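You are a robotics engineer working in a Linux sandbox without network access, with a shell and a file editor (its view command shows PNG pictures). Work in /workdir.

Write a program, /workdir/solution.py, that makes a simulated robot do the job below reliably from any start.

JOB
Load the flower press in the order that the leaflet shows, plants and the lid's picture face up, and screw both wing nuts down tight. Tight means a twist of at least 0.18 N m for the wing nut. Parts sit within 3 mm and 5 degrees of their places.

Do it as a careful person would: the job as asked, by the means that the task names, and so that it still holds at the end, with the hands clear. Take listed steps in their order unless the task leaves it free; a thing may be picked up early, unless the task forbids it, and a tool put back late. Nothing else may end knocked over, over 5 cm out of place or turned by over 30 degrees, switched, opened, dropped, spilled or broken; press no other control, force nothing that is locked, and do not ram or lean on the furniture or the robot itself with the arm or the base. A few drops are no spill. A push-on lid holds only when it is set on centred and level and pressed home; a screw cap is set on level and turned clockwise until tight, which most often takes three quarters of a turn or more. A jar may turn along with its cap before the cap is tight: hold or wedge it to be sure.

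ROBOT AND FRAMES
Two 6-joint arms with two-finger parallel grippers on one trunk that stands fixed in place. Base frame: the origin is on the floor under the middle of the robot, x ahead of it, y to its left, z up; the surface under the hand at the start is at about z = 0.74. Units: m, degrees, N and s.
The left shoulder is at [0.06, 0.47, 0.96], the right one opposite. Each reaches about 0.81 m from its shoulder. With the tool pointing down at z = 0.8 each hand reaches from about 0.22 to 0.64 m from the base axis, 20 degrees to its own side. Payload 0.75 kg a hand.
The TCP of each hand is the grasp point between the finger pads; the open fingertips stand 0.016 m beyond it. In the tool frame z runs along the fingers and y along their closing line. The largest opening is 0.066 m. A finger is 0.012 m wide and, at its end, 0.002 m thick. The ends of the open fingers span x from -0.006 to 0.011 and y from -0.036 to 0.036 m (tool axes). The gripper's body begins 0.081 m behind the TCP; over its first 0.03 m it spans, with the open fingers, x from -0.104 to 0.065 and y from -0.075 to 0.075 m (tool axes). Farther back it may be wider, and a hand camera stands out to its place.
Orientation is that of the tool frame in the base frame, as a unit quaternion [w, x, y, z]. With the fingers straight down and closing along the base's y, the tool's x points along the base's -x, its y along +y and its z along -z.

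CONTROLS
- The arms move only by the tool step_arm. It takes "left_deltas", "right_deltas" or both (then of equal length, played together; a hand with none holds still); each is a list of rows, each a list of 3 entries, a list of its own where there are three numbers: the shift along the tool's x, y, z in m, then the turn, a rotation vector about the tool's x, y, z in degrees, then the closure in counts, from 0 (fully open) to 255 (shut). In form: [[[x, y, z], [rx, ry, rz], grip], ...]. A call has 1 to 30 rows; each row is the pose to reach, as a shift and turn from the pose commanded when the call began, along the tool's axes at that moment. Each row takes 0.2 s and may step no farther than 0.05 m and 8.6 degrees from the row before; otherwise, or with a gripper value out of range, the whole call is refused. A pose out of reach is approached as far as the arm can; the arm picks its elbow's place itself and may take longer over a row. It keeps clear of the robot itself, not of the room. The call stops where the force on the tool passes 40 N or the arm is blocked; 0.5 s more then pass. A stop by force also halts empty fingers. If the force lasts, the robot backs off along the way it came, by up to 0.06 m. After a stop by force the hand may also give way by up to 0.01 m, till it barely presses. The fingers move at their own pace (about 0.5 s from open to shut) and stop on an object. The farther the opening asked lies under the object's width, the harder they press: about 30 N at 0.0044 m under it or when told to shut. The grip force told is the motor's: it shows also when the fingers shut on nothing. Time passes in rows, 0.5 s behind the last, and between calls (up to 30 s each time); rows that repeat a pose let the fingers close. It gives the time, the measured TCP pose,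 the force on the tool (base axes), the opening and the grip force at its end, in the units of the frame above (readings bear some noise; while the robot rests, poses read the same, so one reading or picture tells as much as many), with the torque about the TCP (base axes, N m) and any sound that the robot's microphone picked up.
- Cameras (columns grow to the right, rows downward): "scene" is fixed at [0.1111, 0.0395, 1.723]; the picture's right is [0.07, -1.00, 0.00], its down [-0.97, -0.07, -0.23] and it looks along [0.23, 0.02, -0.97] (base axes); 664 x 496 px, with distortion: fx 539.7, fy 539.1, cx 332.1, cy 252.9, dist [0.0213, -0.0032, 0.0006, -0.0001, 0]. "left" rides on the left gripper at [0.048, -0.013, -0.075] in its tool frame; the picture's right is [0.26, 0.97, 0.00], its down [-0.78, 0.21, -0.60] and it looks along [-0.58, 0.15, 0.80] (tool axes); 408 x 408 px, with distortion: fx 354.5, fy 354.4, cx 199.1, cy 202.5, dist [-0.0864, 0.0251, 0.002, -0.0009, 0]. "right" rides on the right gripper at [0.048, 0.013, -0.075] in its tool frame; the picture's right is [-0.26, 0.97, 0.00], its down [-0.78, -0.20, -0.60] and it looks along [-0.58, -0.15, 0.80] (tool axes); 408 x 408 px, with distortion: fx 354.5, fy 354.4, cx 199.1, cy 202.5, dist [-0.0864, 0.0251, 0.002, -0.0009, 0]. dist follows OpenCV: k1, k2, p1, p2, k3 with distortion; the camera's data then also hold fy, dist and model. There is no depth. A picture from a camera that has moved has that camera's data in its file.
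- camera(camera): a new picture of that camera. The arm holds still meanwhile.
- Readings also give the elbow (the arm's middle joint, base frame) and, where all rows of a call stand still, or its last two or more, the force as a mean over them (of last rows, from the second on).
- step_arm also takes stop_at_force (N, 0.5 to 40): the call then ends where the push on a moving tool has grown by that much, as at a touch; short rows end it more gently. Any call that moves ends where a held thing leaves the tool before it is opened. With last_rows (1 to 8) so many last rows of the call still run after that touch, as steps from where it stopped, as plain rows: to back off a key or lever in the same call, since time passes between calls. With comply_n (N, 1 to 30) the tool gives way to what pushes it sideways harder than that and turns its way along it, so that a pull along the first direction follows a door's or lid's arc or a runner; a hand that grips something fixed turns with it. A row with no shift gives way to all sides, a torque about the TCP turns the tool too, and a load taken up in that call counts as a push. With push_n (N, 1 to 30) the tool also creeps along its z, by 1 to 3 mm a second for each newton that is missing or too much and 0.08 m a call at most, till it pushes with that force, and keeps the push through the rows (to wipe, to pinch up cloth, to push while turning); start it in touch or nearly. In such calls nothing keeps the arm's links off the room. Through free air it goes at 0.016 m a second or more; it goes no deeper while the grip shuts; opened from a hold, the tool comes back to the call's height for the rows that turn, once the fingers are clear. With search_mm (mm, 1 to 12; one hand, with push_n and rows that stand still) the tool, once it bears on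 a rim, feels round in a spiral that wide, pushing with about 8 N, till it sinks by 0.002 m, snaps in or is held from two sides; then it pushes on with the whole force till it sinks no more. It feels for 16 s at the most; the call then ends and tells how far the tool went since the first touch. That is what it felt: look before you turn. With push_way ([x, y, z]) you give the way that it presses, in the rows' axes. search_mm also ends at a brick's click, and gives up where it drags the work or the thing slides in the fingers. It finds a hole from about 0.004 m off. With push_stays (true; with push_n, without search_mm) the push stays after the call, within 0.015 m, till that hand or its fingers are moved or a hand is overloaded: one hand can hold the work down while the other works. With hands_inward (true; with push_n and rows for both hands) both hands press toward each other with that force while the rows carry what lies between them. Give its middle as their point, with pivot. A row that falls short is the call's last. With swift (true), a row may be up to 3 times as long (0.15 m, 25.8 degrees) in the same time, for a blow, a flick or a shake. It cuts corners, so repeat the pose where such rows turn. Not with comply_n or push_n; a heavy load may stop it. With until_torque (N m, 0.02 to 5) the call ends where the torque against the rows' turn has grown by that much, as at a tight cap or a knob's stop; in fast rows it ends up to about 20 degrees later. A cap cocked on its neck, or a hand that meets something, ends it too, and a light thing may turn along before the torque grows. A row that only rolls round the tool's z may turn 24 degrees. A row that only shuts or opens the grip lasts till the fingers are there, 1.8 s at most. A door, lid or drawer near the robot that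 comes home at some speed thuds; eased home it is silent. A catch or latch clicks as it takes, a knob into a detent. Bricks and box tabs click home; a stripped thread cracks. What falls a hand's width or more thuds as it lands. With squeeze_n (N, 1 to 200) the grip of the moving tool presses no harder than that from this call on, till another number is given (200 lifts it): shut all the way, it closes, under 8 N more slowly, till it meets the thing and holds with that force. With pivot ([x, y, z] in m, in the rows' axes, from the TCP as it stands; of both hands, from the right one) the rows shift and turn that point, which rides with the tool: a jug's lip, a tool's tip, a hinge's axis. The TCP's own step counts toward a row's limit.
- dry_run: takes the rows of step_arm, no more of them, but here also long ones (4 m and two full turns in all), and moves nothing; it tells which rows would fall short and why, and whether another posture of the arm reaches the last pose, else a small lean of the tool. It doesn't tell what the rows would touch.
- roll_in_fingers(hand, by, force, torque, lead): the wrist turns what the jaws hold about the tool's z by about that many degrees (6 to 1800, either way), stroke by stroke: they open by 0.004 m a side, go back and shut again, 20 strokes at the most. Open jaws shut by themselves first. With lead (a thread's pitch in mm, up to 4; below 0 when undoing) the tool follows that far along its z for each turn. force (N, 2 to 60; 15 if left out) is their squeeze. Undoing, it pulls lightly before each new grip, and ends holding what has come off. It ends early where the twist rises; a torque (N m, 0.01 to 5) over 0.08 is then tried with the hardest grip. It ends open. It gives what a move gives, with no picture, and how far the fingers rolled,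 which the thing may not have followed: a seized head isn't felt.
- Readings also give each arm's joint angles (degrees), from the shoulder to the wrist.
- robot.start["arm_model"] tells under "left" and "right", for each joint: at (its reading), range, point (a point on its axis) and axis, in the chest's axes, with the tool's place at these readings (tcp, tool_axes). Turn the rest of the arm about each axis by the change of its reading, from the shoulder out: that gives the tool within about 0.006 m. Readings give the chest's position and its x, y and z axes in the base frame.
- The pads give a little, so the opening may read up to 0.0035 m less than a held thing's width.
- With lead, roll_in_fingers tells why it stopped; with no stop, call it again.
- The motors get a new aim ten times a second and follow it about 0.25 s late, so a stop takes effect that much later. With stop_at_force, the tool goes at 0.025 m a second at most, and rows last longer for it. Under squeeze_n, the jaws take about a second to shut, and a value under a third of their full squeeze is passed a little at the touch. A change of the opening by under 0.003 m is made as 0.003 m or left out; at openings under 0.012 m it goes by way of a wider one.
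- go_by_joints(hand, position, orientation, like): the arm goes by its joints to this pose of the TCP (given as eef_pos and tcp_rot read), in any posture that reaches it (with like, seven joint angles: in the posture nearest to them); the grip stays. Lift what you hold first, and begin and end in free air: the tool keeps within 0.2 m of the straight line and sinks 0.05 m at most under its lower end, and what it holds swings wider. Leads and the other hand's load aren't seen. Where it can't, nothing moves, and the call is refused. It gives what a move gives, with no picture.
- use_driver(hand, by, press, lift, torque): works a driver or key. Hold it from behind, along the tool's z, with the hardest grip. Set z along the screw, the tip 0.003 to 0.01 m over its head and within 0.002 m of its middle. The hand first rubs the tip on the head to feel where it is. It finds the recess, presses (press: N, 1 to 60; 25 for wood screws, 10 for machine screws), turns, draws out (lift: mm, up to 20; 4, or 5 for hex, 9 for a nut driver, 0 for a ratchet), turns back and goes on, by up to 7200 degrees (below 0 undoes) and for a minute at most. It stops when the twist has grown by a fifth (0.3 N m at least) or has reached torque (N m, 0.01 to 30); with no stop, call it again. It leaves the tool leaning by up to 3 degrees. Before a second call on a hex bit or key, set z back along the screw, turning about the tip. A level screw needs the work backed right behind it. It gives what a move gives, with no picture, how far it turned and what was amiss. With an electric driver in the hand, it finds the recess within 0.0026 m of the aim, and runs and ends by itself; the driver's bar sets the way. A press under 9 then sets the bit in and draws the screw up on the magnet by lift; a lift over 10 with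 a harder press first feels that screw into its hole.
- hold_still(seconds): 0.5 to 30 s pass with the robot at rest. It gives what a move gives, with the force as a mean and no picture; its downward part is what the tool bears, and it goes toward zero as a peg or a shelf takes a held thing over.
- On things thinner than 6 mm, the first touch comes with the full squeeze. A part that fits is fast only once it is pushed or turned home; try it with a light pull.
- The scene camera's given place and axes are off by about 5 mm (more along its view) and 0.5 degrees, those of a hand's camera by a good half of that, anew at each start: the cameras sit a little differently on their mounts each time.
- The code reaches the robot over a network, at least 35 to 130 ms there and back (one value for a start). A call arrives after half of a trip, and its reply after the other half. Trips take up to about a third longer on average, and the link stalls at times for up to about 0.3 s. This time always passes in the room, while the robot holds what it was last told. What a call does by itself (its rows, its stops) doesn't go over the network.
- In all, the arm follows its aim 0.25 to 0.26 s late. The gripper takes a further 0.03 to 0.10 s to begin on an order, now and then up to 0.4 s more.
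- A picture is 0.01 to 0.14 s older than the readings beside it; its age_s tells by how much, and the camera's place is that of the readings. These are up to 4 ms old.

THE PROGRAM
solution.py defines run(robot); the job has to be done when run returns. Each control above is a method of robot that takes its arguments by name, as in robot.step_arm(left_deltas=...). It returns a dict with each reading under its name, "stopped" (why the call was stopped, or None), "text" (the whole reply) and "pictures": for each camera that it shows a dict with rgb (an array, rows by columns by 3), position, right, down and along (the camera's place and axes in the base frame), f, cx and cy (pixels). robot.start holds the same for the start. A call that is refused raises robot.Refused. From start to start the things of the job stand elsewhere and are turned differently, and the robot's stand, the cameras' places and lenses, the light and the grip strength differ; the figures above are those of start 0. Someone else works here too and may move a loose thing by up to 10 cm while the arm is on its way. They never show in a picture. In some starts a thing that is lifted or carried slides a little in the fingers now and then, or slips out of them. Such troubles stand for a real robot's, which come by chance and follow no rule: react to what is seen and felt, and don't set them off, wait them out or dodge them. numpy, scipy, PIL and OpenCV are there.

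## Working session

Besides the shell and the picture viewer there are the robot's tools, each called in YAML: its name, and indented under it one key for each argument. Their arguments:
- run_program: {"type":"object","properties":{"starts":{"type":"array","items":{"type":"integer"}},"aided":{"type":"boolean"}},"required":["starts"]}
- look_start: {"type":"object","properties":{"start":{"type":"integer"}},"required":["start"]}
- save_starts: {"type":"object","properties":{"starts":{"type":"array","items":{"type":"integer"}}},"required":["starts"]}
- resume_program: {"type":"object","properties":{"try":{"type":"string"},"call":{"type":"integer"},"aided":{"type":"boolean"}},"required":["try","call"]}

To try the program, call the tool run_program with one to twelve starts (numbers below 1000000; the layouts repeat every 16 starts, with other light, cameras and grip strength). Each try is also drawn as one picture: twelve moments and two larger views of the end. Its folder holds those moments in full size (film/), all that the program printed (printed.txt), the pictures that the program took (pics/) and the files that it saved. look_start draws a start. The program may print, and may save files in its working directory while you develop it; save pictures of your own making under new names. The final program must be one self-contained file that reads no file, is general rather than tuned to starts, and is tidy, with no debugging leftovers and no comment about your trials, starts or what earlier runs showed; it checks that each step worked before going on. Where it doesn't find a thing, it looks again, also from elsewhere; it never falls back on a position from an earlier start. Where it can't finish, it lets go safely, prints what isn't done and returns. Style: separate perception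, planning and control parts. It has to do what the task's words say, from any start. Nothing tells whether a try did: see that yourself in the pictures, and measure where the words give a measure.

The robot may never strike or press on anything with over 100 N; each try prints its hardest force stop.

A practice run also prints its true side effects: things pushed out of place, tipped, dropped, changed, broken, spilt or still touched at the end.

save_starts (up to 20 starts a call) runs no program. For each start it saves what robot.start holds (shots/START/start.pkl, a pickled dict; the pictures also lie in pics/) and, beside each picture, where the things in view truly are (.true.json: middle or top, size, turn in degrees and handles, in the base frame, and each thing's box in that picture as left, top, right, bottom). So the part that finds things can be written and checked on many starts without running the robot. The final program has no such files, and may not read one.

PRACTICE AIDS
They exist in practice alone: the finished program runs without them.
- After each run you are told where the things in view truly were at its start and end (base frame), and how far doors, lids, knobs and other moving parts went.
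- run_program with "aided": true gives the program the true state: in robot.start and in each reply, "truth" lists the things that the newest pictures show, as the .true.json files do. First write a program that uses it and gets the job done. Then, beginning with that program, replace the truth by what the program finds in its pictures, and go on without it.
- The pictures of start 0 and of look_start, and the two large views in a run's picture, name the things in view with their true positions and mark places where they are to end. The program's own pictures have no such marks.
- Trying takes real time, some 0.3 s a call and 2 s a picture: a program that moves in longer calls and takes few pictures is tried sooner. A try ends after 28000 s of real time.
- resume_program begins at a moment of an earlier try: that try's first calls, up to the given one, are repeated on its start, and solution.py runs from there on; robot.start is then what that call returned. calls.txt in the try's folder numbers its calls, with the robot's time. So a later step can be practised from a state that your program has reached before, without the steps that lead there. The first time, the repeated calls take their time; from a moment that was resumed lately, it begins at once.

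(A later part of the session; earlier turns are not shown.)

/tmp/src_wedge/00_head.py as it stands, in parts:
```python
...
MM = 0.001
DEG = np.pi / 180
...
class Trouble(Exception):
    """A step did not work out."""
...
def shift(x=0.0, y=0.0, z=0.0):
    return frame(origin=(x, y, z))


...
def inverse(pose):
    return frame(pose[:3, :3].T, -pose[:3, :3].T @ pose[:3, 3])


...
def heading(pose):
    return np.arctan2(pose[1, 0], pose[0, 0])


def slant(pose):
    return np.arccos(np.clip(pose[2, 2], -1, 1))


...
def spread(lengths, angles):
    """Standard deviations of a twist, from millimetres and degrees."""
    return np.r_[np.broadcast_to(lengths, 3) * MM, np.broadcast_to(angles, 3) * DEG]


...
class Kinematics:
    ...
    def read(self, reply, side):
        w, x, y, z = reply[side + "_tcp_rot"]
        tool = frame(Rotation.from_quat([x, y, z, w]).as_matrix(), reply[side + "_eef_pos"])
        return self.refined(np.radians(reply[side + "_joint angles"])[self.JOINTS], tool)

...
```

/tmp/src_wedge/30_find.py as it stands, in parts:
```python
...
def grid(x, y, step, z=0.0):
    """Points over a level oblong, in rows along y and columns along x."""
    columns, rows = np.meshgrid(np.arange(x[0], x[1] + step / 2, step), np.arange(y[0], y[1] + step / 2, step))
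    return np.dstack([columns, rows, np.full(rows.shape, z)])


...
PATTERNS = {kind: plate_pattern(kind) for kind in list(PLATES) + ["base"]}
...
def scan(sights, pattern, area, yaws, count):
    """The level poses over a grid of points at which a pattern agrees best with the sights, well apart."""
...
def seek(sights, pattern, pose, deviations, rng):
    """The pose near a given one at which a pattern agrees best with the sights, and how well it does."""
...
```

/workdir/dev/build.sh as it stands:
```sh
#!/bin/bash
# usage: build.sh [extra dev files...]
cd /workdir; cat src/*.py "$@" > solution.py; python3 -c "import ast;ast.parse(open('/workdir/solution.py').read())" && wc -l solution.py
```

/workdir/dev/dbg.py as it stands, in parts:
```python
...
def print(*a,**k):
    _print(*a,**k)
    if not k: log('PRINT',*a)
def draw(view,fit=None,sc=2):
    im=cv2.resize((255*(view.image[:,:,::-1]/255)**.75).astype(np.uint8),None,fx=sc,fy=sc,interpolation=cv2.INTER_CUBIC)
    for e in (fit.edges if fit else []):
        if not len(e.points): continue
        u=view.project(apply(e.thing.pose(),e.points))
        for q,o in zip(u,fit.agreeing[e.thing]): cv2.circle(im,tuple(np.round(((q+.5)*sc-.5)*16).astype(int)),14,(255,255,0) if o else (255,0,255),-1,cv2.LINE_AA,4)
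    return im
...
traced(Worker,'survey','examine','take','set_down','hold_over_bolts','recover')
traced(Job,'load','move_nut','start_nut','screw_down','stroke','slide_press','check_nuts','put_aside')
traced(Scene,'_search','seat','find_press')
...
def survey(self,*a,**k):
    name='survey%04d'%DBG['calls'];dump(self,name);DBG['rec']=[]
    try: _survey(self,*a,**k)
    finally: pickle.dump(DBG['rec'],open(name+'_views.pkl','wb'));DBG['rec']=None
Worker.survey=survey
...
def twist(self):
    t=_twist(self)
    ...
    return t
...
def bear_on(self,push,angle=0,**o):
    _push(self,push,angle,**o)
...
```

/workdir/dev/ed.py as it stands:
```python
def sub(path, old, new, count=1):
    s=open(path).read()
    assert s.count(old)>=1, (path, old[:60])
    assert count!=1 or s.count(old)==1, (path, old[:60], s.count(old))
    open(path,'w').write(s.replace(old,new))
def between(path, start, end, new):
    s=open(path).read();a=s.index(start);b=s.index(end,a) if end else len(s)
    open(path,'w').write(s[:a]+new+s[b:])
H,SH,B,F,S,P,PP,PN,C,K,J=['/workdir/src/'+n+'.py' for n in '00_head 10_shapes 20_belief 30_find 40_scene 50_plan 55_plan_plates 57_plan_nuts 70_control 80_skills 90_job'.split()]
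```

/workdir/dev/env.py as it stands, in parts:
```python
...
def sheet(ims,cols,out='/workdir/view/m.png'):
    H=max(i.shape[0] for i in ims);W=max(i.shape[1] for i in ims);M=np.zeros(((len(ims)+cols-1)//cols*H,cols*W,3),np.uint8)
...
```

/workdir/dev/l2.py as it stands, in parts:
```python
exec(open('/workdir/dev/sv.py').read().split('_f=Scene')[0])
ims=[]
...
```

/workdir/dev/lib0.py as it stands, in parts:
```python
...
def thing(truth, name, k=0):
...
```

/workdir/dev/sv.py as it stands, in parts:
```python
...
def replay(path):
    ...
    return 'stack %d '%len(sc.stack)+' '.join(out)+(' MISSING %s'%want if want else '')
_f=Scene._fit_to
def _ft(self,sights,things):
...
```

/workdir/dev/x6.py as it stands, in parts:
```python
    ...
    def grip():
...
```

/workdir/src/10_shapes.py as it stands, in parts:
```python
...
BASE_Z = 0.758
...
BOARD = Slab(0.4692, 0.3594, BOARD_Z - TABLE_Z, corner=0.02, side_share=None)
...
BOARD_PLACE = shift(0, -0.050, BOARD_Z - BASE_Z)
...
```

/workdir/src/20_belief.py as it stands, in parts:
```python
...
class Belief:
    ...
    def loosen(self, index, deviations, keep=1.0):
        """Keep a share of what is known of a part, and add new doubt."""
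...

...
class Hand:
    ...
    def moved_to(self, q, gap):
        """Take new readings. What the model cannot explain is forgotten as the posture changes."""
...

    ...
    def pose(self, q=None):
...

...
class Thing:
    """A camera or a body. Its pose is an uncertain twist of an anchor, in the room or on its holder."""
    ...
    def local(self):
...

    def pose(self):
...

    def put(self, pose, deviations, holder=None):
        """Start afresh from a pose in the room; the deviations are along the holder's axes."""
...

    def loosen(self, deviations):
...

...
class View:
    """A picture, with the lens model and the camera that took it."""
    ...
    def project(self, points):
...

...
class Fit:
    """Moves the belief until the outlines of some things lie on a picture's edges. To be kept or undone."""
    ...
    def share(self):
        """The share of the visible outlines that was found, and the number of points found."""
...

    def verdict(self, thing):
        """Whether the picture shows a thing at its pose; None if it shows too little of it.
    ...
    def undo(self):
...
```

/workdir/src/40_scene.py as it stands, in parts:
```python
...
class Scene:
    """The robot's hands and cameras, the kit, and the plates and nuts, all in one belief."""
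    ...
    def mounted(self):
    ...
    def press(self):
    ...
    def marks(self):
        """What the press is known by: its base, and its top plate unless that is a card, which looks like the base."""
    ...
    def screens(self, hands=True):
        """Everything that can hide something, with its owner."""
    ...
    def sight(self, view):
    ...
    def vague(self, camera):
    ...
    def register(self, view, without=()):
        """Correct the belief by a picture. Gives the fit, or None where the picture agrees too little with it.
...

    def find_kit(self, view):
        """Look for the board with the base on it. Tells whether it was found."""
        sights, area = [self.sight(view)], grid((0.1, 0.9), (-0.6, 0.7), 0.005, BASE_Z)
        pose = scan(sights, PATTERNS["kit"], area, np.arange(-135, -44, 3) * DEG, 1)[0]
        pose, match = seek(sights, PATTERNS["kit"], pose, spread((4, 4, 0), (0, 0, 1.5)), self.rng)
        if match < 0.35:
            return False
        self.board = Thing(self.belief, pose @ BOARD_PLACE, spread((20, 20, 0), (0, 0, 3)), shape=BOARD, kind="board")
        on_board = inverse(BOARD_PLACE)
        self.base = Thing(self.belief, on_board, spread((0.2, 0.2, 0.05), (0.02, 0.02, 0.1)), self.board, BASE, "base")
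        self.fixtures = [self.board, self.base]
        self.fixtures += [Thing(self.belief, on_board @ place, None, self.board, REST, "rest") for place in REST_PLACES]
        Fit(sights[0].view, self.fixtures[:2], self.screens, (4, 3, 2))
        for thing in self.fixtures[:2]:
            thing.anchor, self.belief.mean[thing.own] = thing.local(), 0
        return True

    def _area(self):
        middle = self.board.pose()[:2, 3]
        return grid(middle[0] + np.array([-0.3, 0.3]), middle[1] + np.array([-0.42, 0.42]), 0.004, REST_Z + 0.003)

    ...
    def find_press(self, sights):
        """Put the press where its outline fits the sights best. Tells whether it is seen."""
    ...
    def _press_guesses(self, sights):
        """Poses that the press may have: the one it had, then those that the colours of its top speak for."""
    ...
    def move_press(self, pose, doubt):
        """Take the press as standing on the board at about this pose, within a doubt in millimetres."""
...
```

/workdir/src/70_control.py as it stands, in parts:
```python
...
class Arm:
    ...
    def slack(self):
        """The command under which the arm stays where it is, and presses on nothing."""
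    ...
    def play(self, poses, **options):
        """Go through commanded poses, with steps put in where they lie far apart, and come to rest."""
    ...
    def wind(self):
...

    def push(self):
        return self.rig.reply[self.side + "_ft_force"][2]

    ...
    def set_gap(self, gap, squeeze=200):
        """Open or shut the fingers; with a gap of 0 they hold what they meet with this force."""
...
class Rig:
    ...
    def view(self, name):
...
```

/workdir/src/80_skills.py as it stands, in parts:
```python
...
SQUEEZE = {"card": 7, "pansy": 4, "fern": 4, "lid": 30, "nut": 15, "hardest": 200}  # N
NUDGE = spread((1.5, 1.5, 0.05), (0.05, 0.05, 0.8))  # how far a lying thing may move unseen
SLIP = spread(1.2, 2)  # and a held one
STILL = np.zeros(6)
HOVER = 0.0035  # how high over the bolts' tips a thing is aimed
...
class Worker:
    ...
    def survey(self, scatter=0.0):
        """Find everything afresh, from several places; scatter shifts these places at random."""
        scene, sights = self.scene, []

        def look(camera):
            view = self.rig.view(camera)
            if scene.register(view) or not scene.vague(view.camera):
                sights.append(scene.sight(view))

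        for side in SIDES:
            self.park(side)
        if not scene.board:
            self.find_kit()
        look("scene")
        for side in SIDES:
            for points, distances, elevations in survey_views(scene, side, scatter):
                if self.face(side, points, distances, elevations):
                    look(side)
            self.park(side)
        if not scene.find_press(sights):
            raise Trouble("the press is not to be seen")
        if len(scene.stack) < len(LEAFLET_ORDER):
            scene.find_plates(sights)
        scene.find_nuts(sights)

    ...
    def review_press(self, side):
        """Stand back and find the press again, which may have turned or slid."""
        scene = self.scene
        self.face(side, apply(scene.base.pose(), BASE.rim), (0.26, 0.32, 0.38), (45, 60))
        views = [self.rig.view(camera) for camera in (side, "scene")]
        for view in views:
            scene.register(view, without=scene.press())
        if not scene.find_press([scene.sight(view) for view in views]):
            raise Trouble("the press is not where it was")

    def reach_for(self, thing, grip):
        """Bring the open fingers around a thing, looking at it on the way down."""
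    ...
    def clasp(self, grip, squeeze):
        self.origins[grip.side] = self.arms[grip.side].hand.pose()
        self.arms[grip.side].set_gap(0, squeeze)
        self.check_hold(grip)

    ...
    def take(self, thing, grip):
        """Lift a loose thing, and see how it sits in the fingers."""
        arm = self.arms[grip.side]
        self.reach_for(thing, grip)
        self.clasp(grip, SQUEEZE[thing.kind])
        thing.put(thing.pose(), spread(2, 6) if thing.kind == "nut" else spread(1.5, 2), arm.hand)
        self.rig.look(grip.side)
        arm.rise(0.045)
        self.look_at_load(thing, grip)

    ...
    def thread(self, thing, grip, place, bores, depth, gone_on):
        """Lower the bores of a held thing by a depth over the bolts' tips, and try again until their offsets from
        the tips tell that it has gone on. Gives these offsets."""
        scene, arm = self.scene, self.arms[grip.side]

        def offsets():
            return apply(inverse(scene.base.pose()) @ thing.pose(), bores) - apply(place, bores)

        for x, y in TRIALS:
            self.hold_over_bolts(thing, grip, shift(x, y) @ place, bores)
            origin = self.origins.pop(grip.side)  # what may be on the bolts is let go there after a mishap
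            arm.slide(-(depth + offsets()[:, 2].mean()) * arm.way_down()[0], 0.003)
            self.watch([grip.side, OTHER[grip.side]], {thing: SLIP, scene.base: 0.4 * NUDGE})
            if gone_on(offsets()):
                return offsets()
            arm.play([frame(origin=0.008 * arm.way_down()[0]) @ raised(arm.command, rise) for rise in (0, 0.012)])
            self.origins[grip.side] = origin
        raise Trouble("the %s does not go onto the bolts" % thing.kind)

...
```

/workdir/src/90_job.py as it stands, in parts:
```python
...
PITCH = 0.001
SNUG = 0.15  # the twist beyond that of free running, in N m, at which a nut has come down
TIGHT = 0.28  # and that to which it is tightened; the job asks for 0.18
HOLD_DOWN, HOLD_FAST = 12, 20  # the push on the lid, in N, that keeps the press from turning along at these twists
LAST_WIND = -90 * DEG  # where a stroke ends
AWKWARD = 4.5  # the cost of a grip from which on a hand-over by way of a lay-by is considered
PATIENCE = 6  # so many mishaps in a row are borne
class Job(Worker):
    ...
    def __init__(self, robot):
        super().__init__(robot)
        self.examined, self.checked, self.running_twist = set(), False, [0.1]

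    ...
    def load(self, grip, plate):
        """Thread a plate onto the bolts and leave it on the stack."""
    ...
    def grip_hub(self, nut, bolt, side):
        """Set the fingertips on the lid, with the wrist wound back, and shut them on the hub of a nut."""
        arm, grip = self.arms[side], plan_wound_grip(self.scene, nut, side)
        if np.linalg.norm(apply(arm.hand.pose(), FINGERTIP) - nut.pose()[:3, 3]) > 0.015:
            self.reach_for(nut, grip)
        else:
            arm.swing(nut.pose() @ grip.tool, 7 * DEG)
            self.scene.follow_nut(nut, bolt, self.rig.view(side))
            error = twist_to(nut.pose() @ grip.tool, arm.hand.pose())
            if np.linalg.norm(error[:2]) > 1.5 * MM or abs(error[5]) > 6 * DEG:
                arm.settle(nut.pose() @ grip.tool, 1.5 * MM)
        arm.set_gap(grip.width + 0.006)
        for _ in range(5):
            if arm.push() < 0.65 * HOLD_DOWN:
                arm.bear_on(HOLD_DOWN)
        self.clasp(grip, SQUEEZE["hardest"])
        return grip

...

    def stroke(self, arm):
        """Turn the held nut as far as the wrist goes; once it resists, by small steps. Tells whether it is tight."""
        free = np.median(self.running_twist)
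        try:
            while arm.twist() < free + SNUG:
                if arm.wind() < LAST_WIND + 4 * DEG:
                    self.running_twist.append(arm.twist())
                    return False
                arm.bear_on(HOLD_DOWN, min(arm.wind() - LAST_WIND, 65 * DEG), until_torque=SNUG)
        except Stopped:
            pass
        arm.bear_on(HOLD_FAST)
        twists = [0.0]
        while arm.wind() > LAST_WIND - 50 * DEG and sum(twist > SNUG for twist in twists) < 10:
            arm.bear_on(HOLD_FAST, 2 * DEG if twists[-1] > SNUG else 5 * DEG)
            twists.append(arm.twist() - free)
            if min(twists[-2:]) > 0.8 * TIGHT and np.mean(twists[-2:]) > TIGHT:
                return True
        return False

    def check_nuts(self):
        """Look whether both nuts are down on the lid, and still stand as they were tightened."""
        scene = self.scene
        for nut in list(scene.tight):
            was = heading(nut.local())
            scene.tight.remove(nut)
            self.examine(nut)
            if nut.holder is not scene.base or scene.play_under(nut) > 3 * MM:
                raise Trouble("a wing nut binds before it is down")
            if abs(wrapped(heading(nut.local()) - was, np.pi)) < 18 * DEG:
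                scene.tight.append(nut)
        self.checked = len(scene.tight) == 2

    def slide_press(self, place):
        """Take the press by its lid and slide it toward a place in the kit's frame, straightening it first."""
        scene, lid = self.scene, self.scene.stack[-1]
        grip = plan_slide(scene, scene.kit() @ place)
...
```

```bash
cd /workdir && export OMP_NUM_THREADS=1; python3 - <<'E'
exec(open('dev/ed.py').read())
between(J,'SNUG = ','LAST_WIND =','''SNUG = 0.15  # the twist beyond that of free running, in N m, at which a nut has come down
TIGHT = 0.20  # and that which it is seen to bear at least; the job asks for 0.18
HOLD_DOWN, HOLD_FAST = 12, 24  # the push on the lid, in N, that keeps the press from turning along at these twists
TIP_DRAG = 0.007  # the twist that the fingertips take on the lid, for each N of that push
''')
sub(J,'''self.running_twist = set(), False, [0.1]''','''self.idle_twists = set(), False, [0.05]''')
sub(J,'''        for _ in range(5):
            if arm.push() < 0.65 * HOLD_DOWN:
                arm.bear_on(HOLD_DOWN)
''','''        arm.press_down(HOLD_DOWN)
''')
between(J,'''    def stroke(self, arm):''','''    def check_nuts''','''    def stroke(self, arm):
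        """Turn the held nut as far as the wrist goes. Tells whether it has got tight."""
        while self.run_down(arm):
            if self.tighten(arm):
                return True
        return False

    def resistance(self, arm):
        """The twist that the held nut bears: what is read, less the drag of the wrist and of the fingertips."""
        return arm.twist() - TIP_DRAG * arm.push() - np.median(self.idle_twists)

    def run_down(self, arm):
        """Turn the held nut up to the end of a stroke. Tells whether it has resisted before that."""
        try:
            while self.resistance(arm) < SNUG:
                if arm.wind() < LAST_WIND + 4 * DEG:
                    self.idle_twists.append(arm.twist() - TIP_DRAG * arm.push())
                    return False
                arm.bear_on(HOLD_DOWN, min(arm.wind() - LAST_WIND, 65 * DEG), until_torque=SNUG)
        except Stopped:
            pass
        return True

    def tighten(self, arm):
        """Turn the held nut by small steps, pushing ever harder. Tells whether it has got tight or runs on freely."""
        arm.press_down(HOLD_FAST)
        twists = [0.0]
        while min(twists[-2:]) < TIGHT and (len(twists) < 5 or max(twists[-2:]) > SNUG / 2):
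            if len(twists) > 12:
                raise Trouble("the press turns along with the nut")
            arm.bear_on(HOLD_FAST + 0.6 * len(twists), np.clip(4 * (1.3 - twists[-1] / TIGHT), 0.5, 4) * DEG)
            twists.append(self.resistance(arm))
        arm.play([arm.slack()])
        return min(twists[-2:]) >= TIGHT

''')
sub(C,'''    def push(self):''','''    def press_down(self, push):
        """Feel down to the work, until the push is near a force."""
        for _ in range(5):
            if self.push() < push - 4:
                self.bear_on(push)

    def push(self):''')
sub(K,'''        self.origins[grip.side] = self.arms[grip.side].hand.pose()
        self.arms[grip.side].set_gap(0, squeeze)''','''        self.arms[grip.side].set_gap(0, squeeze)''')
sub(K,'''        self.reach_for(thing, grip)
        self.clasp(grip, SQUEEZE[thing.kind])''','''        self.reach_for(thing, grip)
        self.origins[grip.side] = arm.hand.pose()
        self.clasp(grip, SQUEEZE[thing.kind])''')
sub(J,'''        self.origins.pop(grip.side)
''','')
E
sed -i "s/traced(Job,'load','move_nut','start_nut','screw_down','stroke',/traced(Job,'load','move_nut','start_nut','screw_down','stroke','tighten',/" dev/dbg.py
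cat > dev/sp.py <<'E'
exec(open('/workdir/dev/sv.py').read().split('_f=Scene')[0])
ims=[]
for path in sys.argv[1:]:
    sc,si,T=replay(path)
    _f=Scene._fit_to
    def _ft(self,sights,things):
        r=_f(self,sights,things);print('   ',(self.base.pose()[:3,3]*1000).round(),'%.0f'%(heading(self.base.pose())/DEG),'%.2f'%r);return r
    Scene._fit_to=_ft
    print(path,sc.find_press(si),[(t['name'],t['centre'],t['yaw'],t['tilt']) for t in T if 'press' in t['name']]);Scene._fit_to=_f
    ims+=[cv2.resize(s.view.image[...,::-1].astype(np.uint8),(408,408)) for s in si[:4]]
sheet(ims,4)
E
python3 dev/sp.py runs/040_start17/survey0913.pkl runs/040_start18/survey1055.pkl
```

```text
    [501. 150. 758.] -116 0.07
    [481. 175. 758.] -146 0.21
    [481. 175. 758.] -146 0.20
    [481. 175. 758.] -146 0.21
    [ 671. -249.  758.] 178 0.01
    [ 328. -246.  758.] 179 0.03
    [ 749. -184.  758.] -94 0.02
runs/040_start17/survey0913.pkl False [('flower press base', [0.482, 0.186, 0.769], -146.0, 0), ('flower press lid', [0.481, 0.186, 0.78], -146.0, 0), ('flower press board', [0.462, 0.154, 0.747], -90.0, 0), ('flower press leaflet', [0.74, 0.155, 0.873], -90.0, 0)]
    [464. -29. 758.] -89 0.04
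    [411. -48. 758.] -87 0.10
    [394. -52. 758.] -62 0.33
    [394. -52. 758.] -62 0.33
    [ 725. -269.  758.] -92 0.01
    [ 322. -345.  758.] -2 0.04
    [ 658. -344.  758.] -1 0.00
runs/040_start18/survey1055.pkl False [('flower press base', [0.401, -0.044, 0.778], -63.0, 7), ('flower press lid', [0.4, -0.045, 0.789], -63.0, 7), ('flower press board', [0.455, 0.055, 0.747], -90.0, 0), ('flower press leaflet', [0.74, 0.055, 0.873], -90.0, 0)]
```

```bash
cd /workdir && export OMP_NUM_THREADS=1; cat > dev/sp.py <<'E'
exec(open('/workdir/dev/sv.py').read().split('_f=Scene')[0])
ims=[]
for path in sys.argv[1:]:
    sc,si,T=replay(path)
    for p in sc.stack+sc.mounted(): print(p.kind,p.local()[:3,3]/MM,heading(p.local())/DEG,slant(p.local())/DEG)
    G=sc._press_guesses(si);next(G);sc.move_press(next(G),2)
    for s in si[:6]:
        f=Fit(s.view,sc.marks(),lambda:[(None,p) for p in s.screens]+sc.screens(hands=False),(4,3,2,1.5));print(f.support.values(),sc.base.pose()[:3,3]/MM)
        im=draw(s.view,f,2);c=s.view.project(sc.base.pose()[:3,3])*2;x,y=np.clip(c-250,0,None).astype(int);ims.append(im[y:y+500,x:x+500]);f.undo()
sheet(ims,3)
E
python3 dev/sp.py runs/040_start17/survey0913.pkl
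```

```text
card [1.37 1.1  4.  ] 0.036200398073579894 3.306651113363206e-06
pansy [1.25 0.89 5.89] 0.05905117242039307 0.034745157567305805
card [ 0.72  0.43 10.  ] 0.022028561086223076 3.52019892386405e-06
fern [ 1.45  0.82 11.8 ] 0.07322065148226832 0.0720691200847892
card [ 1.39  0.84 16.  ] -0.006829770015080966 3.4150945850063763e-06
lid [ 1.06  0.81 27.4 ] 0.007641351615095821 0.10315670182551265
nut [-75.8    1.32  28.07] -164.29564165891657 0.48059672035822504
dict_values([(np.int64(67), 117), (np.int64(153), 170)]) [480.88 175.16 758.  ]
dict_values([(np.int64(49), 72), (np.int64(145), 162)]) [474.91 175.7  758.  ]
dict_values([(np.int64(27), 54), (np.int64(124), 152)]) [475.3  175.44 758.  ]
dict_values([(np.int64(26), 60), (np.int64(66), 162)]) [475.65 175.   758.  ]
dict_values([(np.int64(24), 71), (np.int64(159), 167)]) [474.43 176.3  758.  ]
dict_values([(np.int64(60), 69), (np.int64(148), 168)]) [474.24 176.18 758.  ]
```

View /workdir/view/m.png

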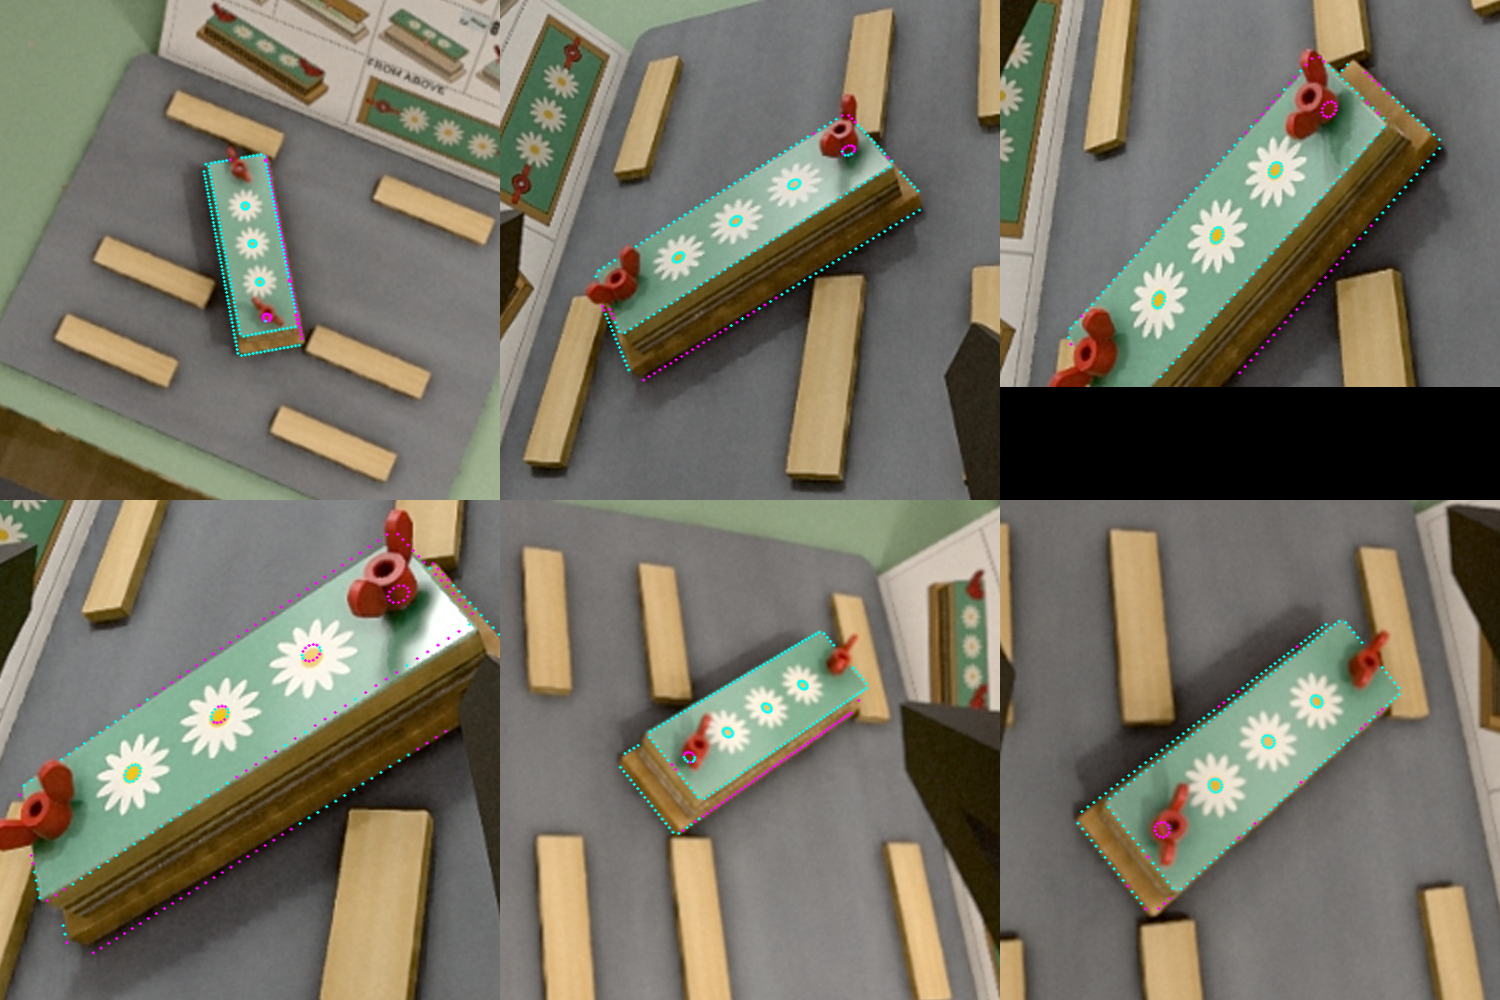

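```bash
cd /workdir && export OMP_NUM_THREADS=1; python3 - <<'E'
exec(open('dev/ed.py').read())
between(S,'''    def find_kit(self, view):''','''    def _area(self)''','''    def find_kit(self, view):
        """Look anywhere for the board with the base on it. Tells whether it was found."""
        sights, area = [self.sight(view)], grid((0.1, 0.9), (-0.6, 0.7), 0.005, BASE_Z)
        pose = scan(sights, PATTERNS["kit"], area, np.arange(-135, -44, 3) * DEG, 1)[0]
        pose, match = seek(sights, PATTERNS["kit"], pose, spread((4, 4, 0), (0, 0, 1.5)), self.rng)
        if match < 0.35:
            return False
        doubt, on_board = spread((20, 20, 0), (0, 0, 3)), inverse(BOARD_PLACE)
        if self.board:
            self.board.put(pose @ BOARD_PLACE, doubt)
            return True
        self.board = Thing(self.belief, pose @ BOARD_PLACE, doubt, shape=BOARD, kind="board")
''' + open(S).read().split('''        on_board = inverse(BOARD_PLACE)
''')[1].split('    def _area')[0])
sub(K,'''        if not scene.board:
            self.find_kit()
        look("scene")
''','''        if not scene.board:
            self.find_kit()
        scene.board.loosen(BOARD_SHIFT)
        look("scene")
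''')
sub(K,'''            if scene.register(view) or not scene.vague(view.camera):
                sights.append(scene.sight(view))
''','''            fit = scene.register(view)
            if camera == "scene" and not (fit and fit.verdict(scene.board)) and scene.find_kit(view):
                fit = scene.register(view, without=scene.press() + scene.pieces)
            if fit or not scene.vague(view.camera):
                sights.append(scene.sight(view))
''')
sub(K,'''        views = [self.rig.view(camera) for camera in (side, "scene")]
''','''        views = [self.rig.view(camera) for camera in ("scene", side)]
        scene.board.loosen(BOARD_SHIFT)
''')
sub(K,'''SLIP = spread(1.2, 2)  # and a held one
''','''SLIP = spread(1.2, 2)  # a held one
BOARD_SHIFT = spread((3, 3, 0), (0, 0, 0.7))  # and the board, under work on the press
''')
E
sed -n '/def find_kit/,/def _area/p' src/40_scene.py; dev/build.sh dev/dbg.py
cat > dev/sp.py <<'E'
exec(open('/workdir/dev/sv.py').read().split('_f=Scene')[0])
for path,move in [(p,m) for p in sys.argv[1:] for m in (0,.04)]:
    sc,*_=load(path);V=pickle.load(open(path.replace('.pkl','_views.pkl'),'rb'));si=[]
    b0=sc.board.pose()[:3,3]/MM;sc.board.anchor=shift(move,-move/2)@sc.board.anchor
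    sc.board.loosen(BOARD_SHIFT)
    for v in V:
        for s,h in sc.hands.items(): h.moved_to(v['q'][s],v['gap'][s])
        view=View(v['pic'],sc.cameras[v['cam']]);fit=sc.register(view)
        if v['cam']=='scene':
            print(fit and (fit.share(),fit.verdict(sc.board),fit.support[sc.board]))
            if not (fit and fit.verdict(sc.board)) and sc.find_kit(view): fit=sc.register(view,without=sc.press()+sc.pieces);print('refound',fit and fit.share())
        if fit or not sc.vague(view.camera): si.append(sc.sight(view))
    print(path,b0,sc.board.pose()[:3,3]/MM,len(si),sc.find_press(si),sc.base.pose()[:3,3]/MM,heading(sc.base.pose())/DEG)
E
python3 dev/sp.py runs/040_start17/survey0913.pkl runs/040_start20/survey0319.pkl runs/040_start24/survey0071.pkl
```

```text
    def find_kit(self, view):
        """Look anywhere for the board with the base on it. Tells whether it was found."""
        sights, area = [self.sight(view)], grid((0.1, 0.9), (-0.6, 0.7), 0.005, BASE_Z)
        pose = scan(sights, PATTERNS["kit"], area, np.arange(-135, -44, 3) * DEG, 1)[0]
        pose, match = seek(sights, PATTERNS["kit"], pose, spread((4, 4, 0), (0, 0, 1.5)), self.rng)
        if match < 0.35:
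            return False
        doubt, on_board = spread((20, 20, 0), (0, 0, 3)), inverse(BOARD_PLACE)
        if self.board:
            self.board.put(pose @ BOARD_PLACE, doubt)
            return True
        self.board = Thing(self.belief, pose @ BOARD_PLACE, doubt, shape=BOARD, kind="board")
        self.base = Thing(self.belief, on_board, spread((0.2, 0.2, 0.05), (0.02, 0.02, 0.1)), self.board, BASE, "base")
        self.fixtures = [self.board, self.base]
        self.fixtures += [Thing(self.belief, on_board @ place, None, self.board, REST, "rest") for place in REST_PLACES]
        Fit(sights[0].view, self.fixtures[:2], self.screens, (4, 3, 2))
        for thing in self.fixtures[:2]:
            thing.anchor, self.belief.mean[thing.own] = thing.local(), 0
        return True

    def _area(self):
2801 solution.py
((np.float64(0.9873873873873874), np.int64(548)), True, (np.int64(109), 116))
runs/040_start17/survey0913.pkl [453.55 142.65 746.  ] [460.61 141.24 746.  ] 7 True [480.93 174.94 758.07] -146.40620722999842
((np.float64(0.45765765765765765), np.int64(254)), False, (np.int64(18), 116))
refound (np.float64(0.9873873873873874), np.int64(548))
runs/040_start17/survey0913.pkl [453.55 142.65 746.  ] [460.62 141.23 746.  ] 7 True [480.94 174.94 758.07] -146.39946590724585
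((np.float64(0.8795180722891566), np.int64(949)), True, (np.int64(50), 81))
runs/040_start20/survey0319.pkl [507.12  53.25 746.  ] [507.13  53.29 746.  ] 7 True [556.62  53.32 758.02] -89.37771050841641
((np.float64(0.7167736021998167), np.int64(782)), False, (np.int64(14), 105))
refound (np.float64(0.6244541484716157), np.int64(143))
runs/040_start20/survey0319.pkl [507.12  53.25 746.  ] [506.93  53.25 746.  ] 7 True [556.57  53.29 758.02] -89.38228842210563
((np.float64(0.9253611556982343), np.int64(1153)), True, (np.int64(81), 100))
runs/040_start24/survey0071.pkl [450.07 122.37 746.  ] [450.05 122.41 746.  ] 7 True [502.24 121.15 758.05] -90.08312119069664
((np.float64(0.7797147385103012), np.int64(984)), False, (np.int64(14), 109))
refound (np.float64(0.9354838709677419), np.int64(232))
runs/040_start24/survey0071.pkl [450.07 122.37 746.  ] [450.02 122.43 746.  ] 7 True [502.3  121.14 758.05] -90.13326804485885
```

```bash
cd /workdir && df -h . | tail -1; du -sh runs; dev/build.sh dev/dbg.py; python3 -m pyflakes solution.py 2>/dev/null | head
```

```text
/dev/vda        252G  4.5G   77G   6% /
2.6G	runs
2801 solution.py
```

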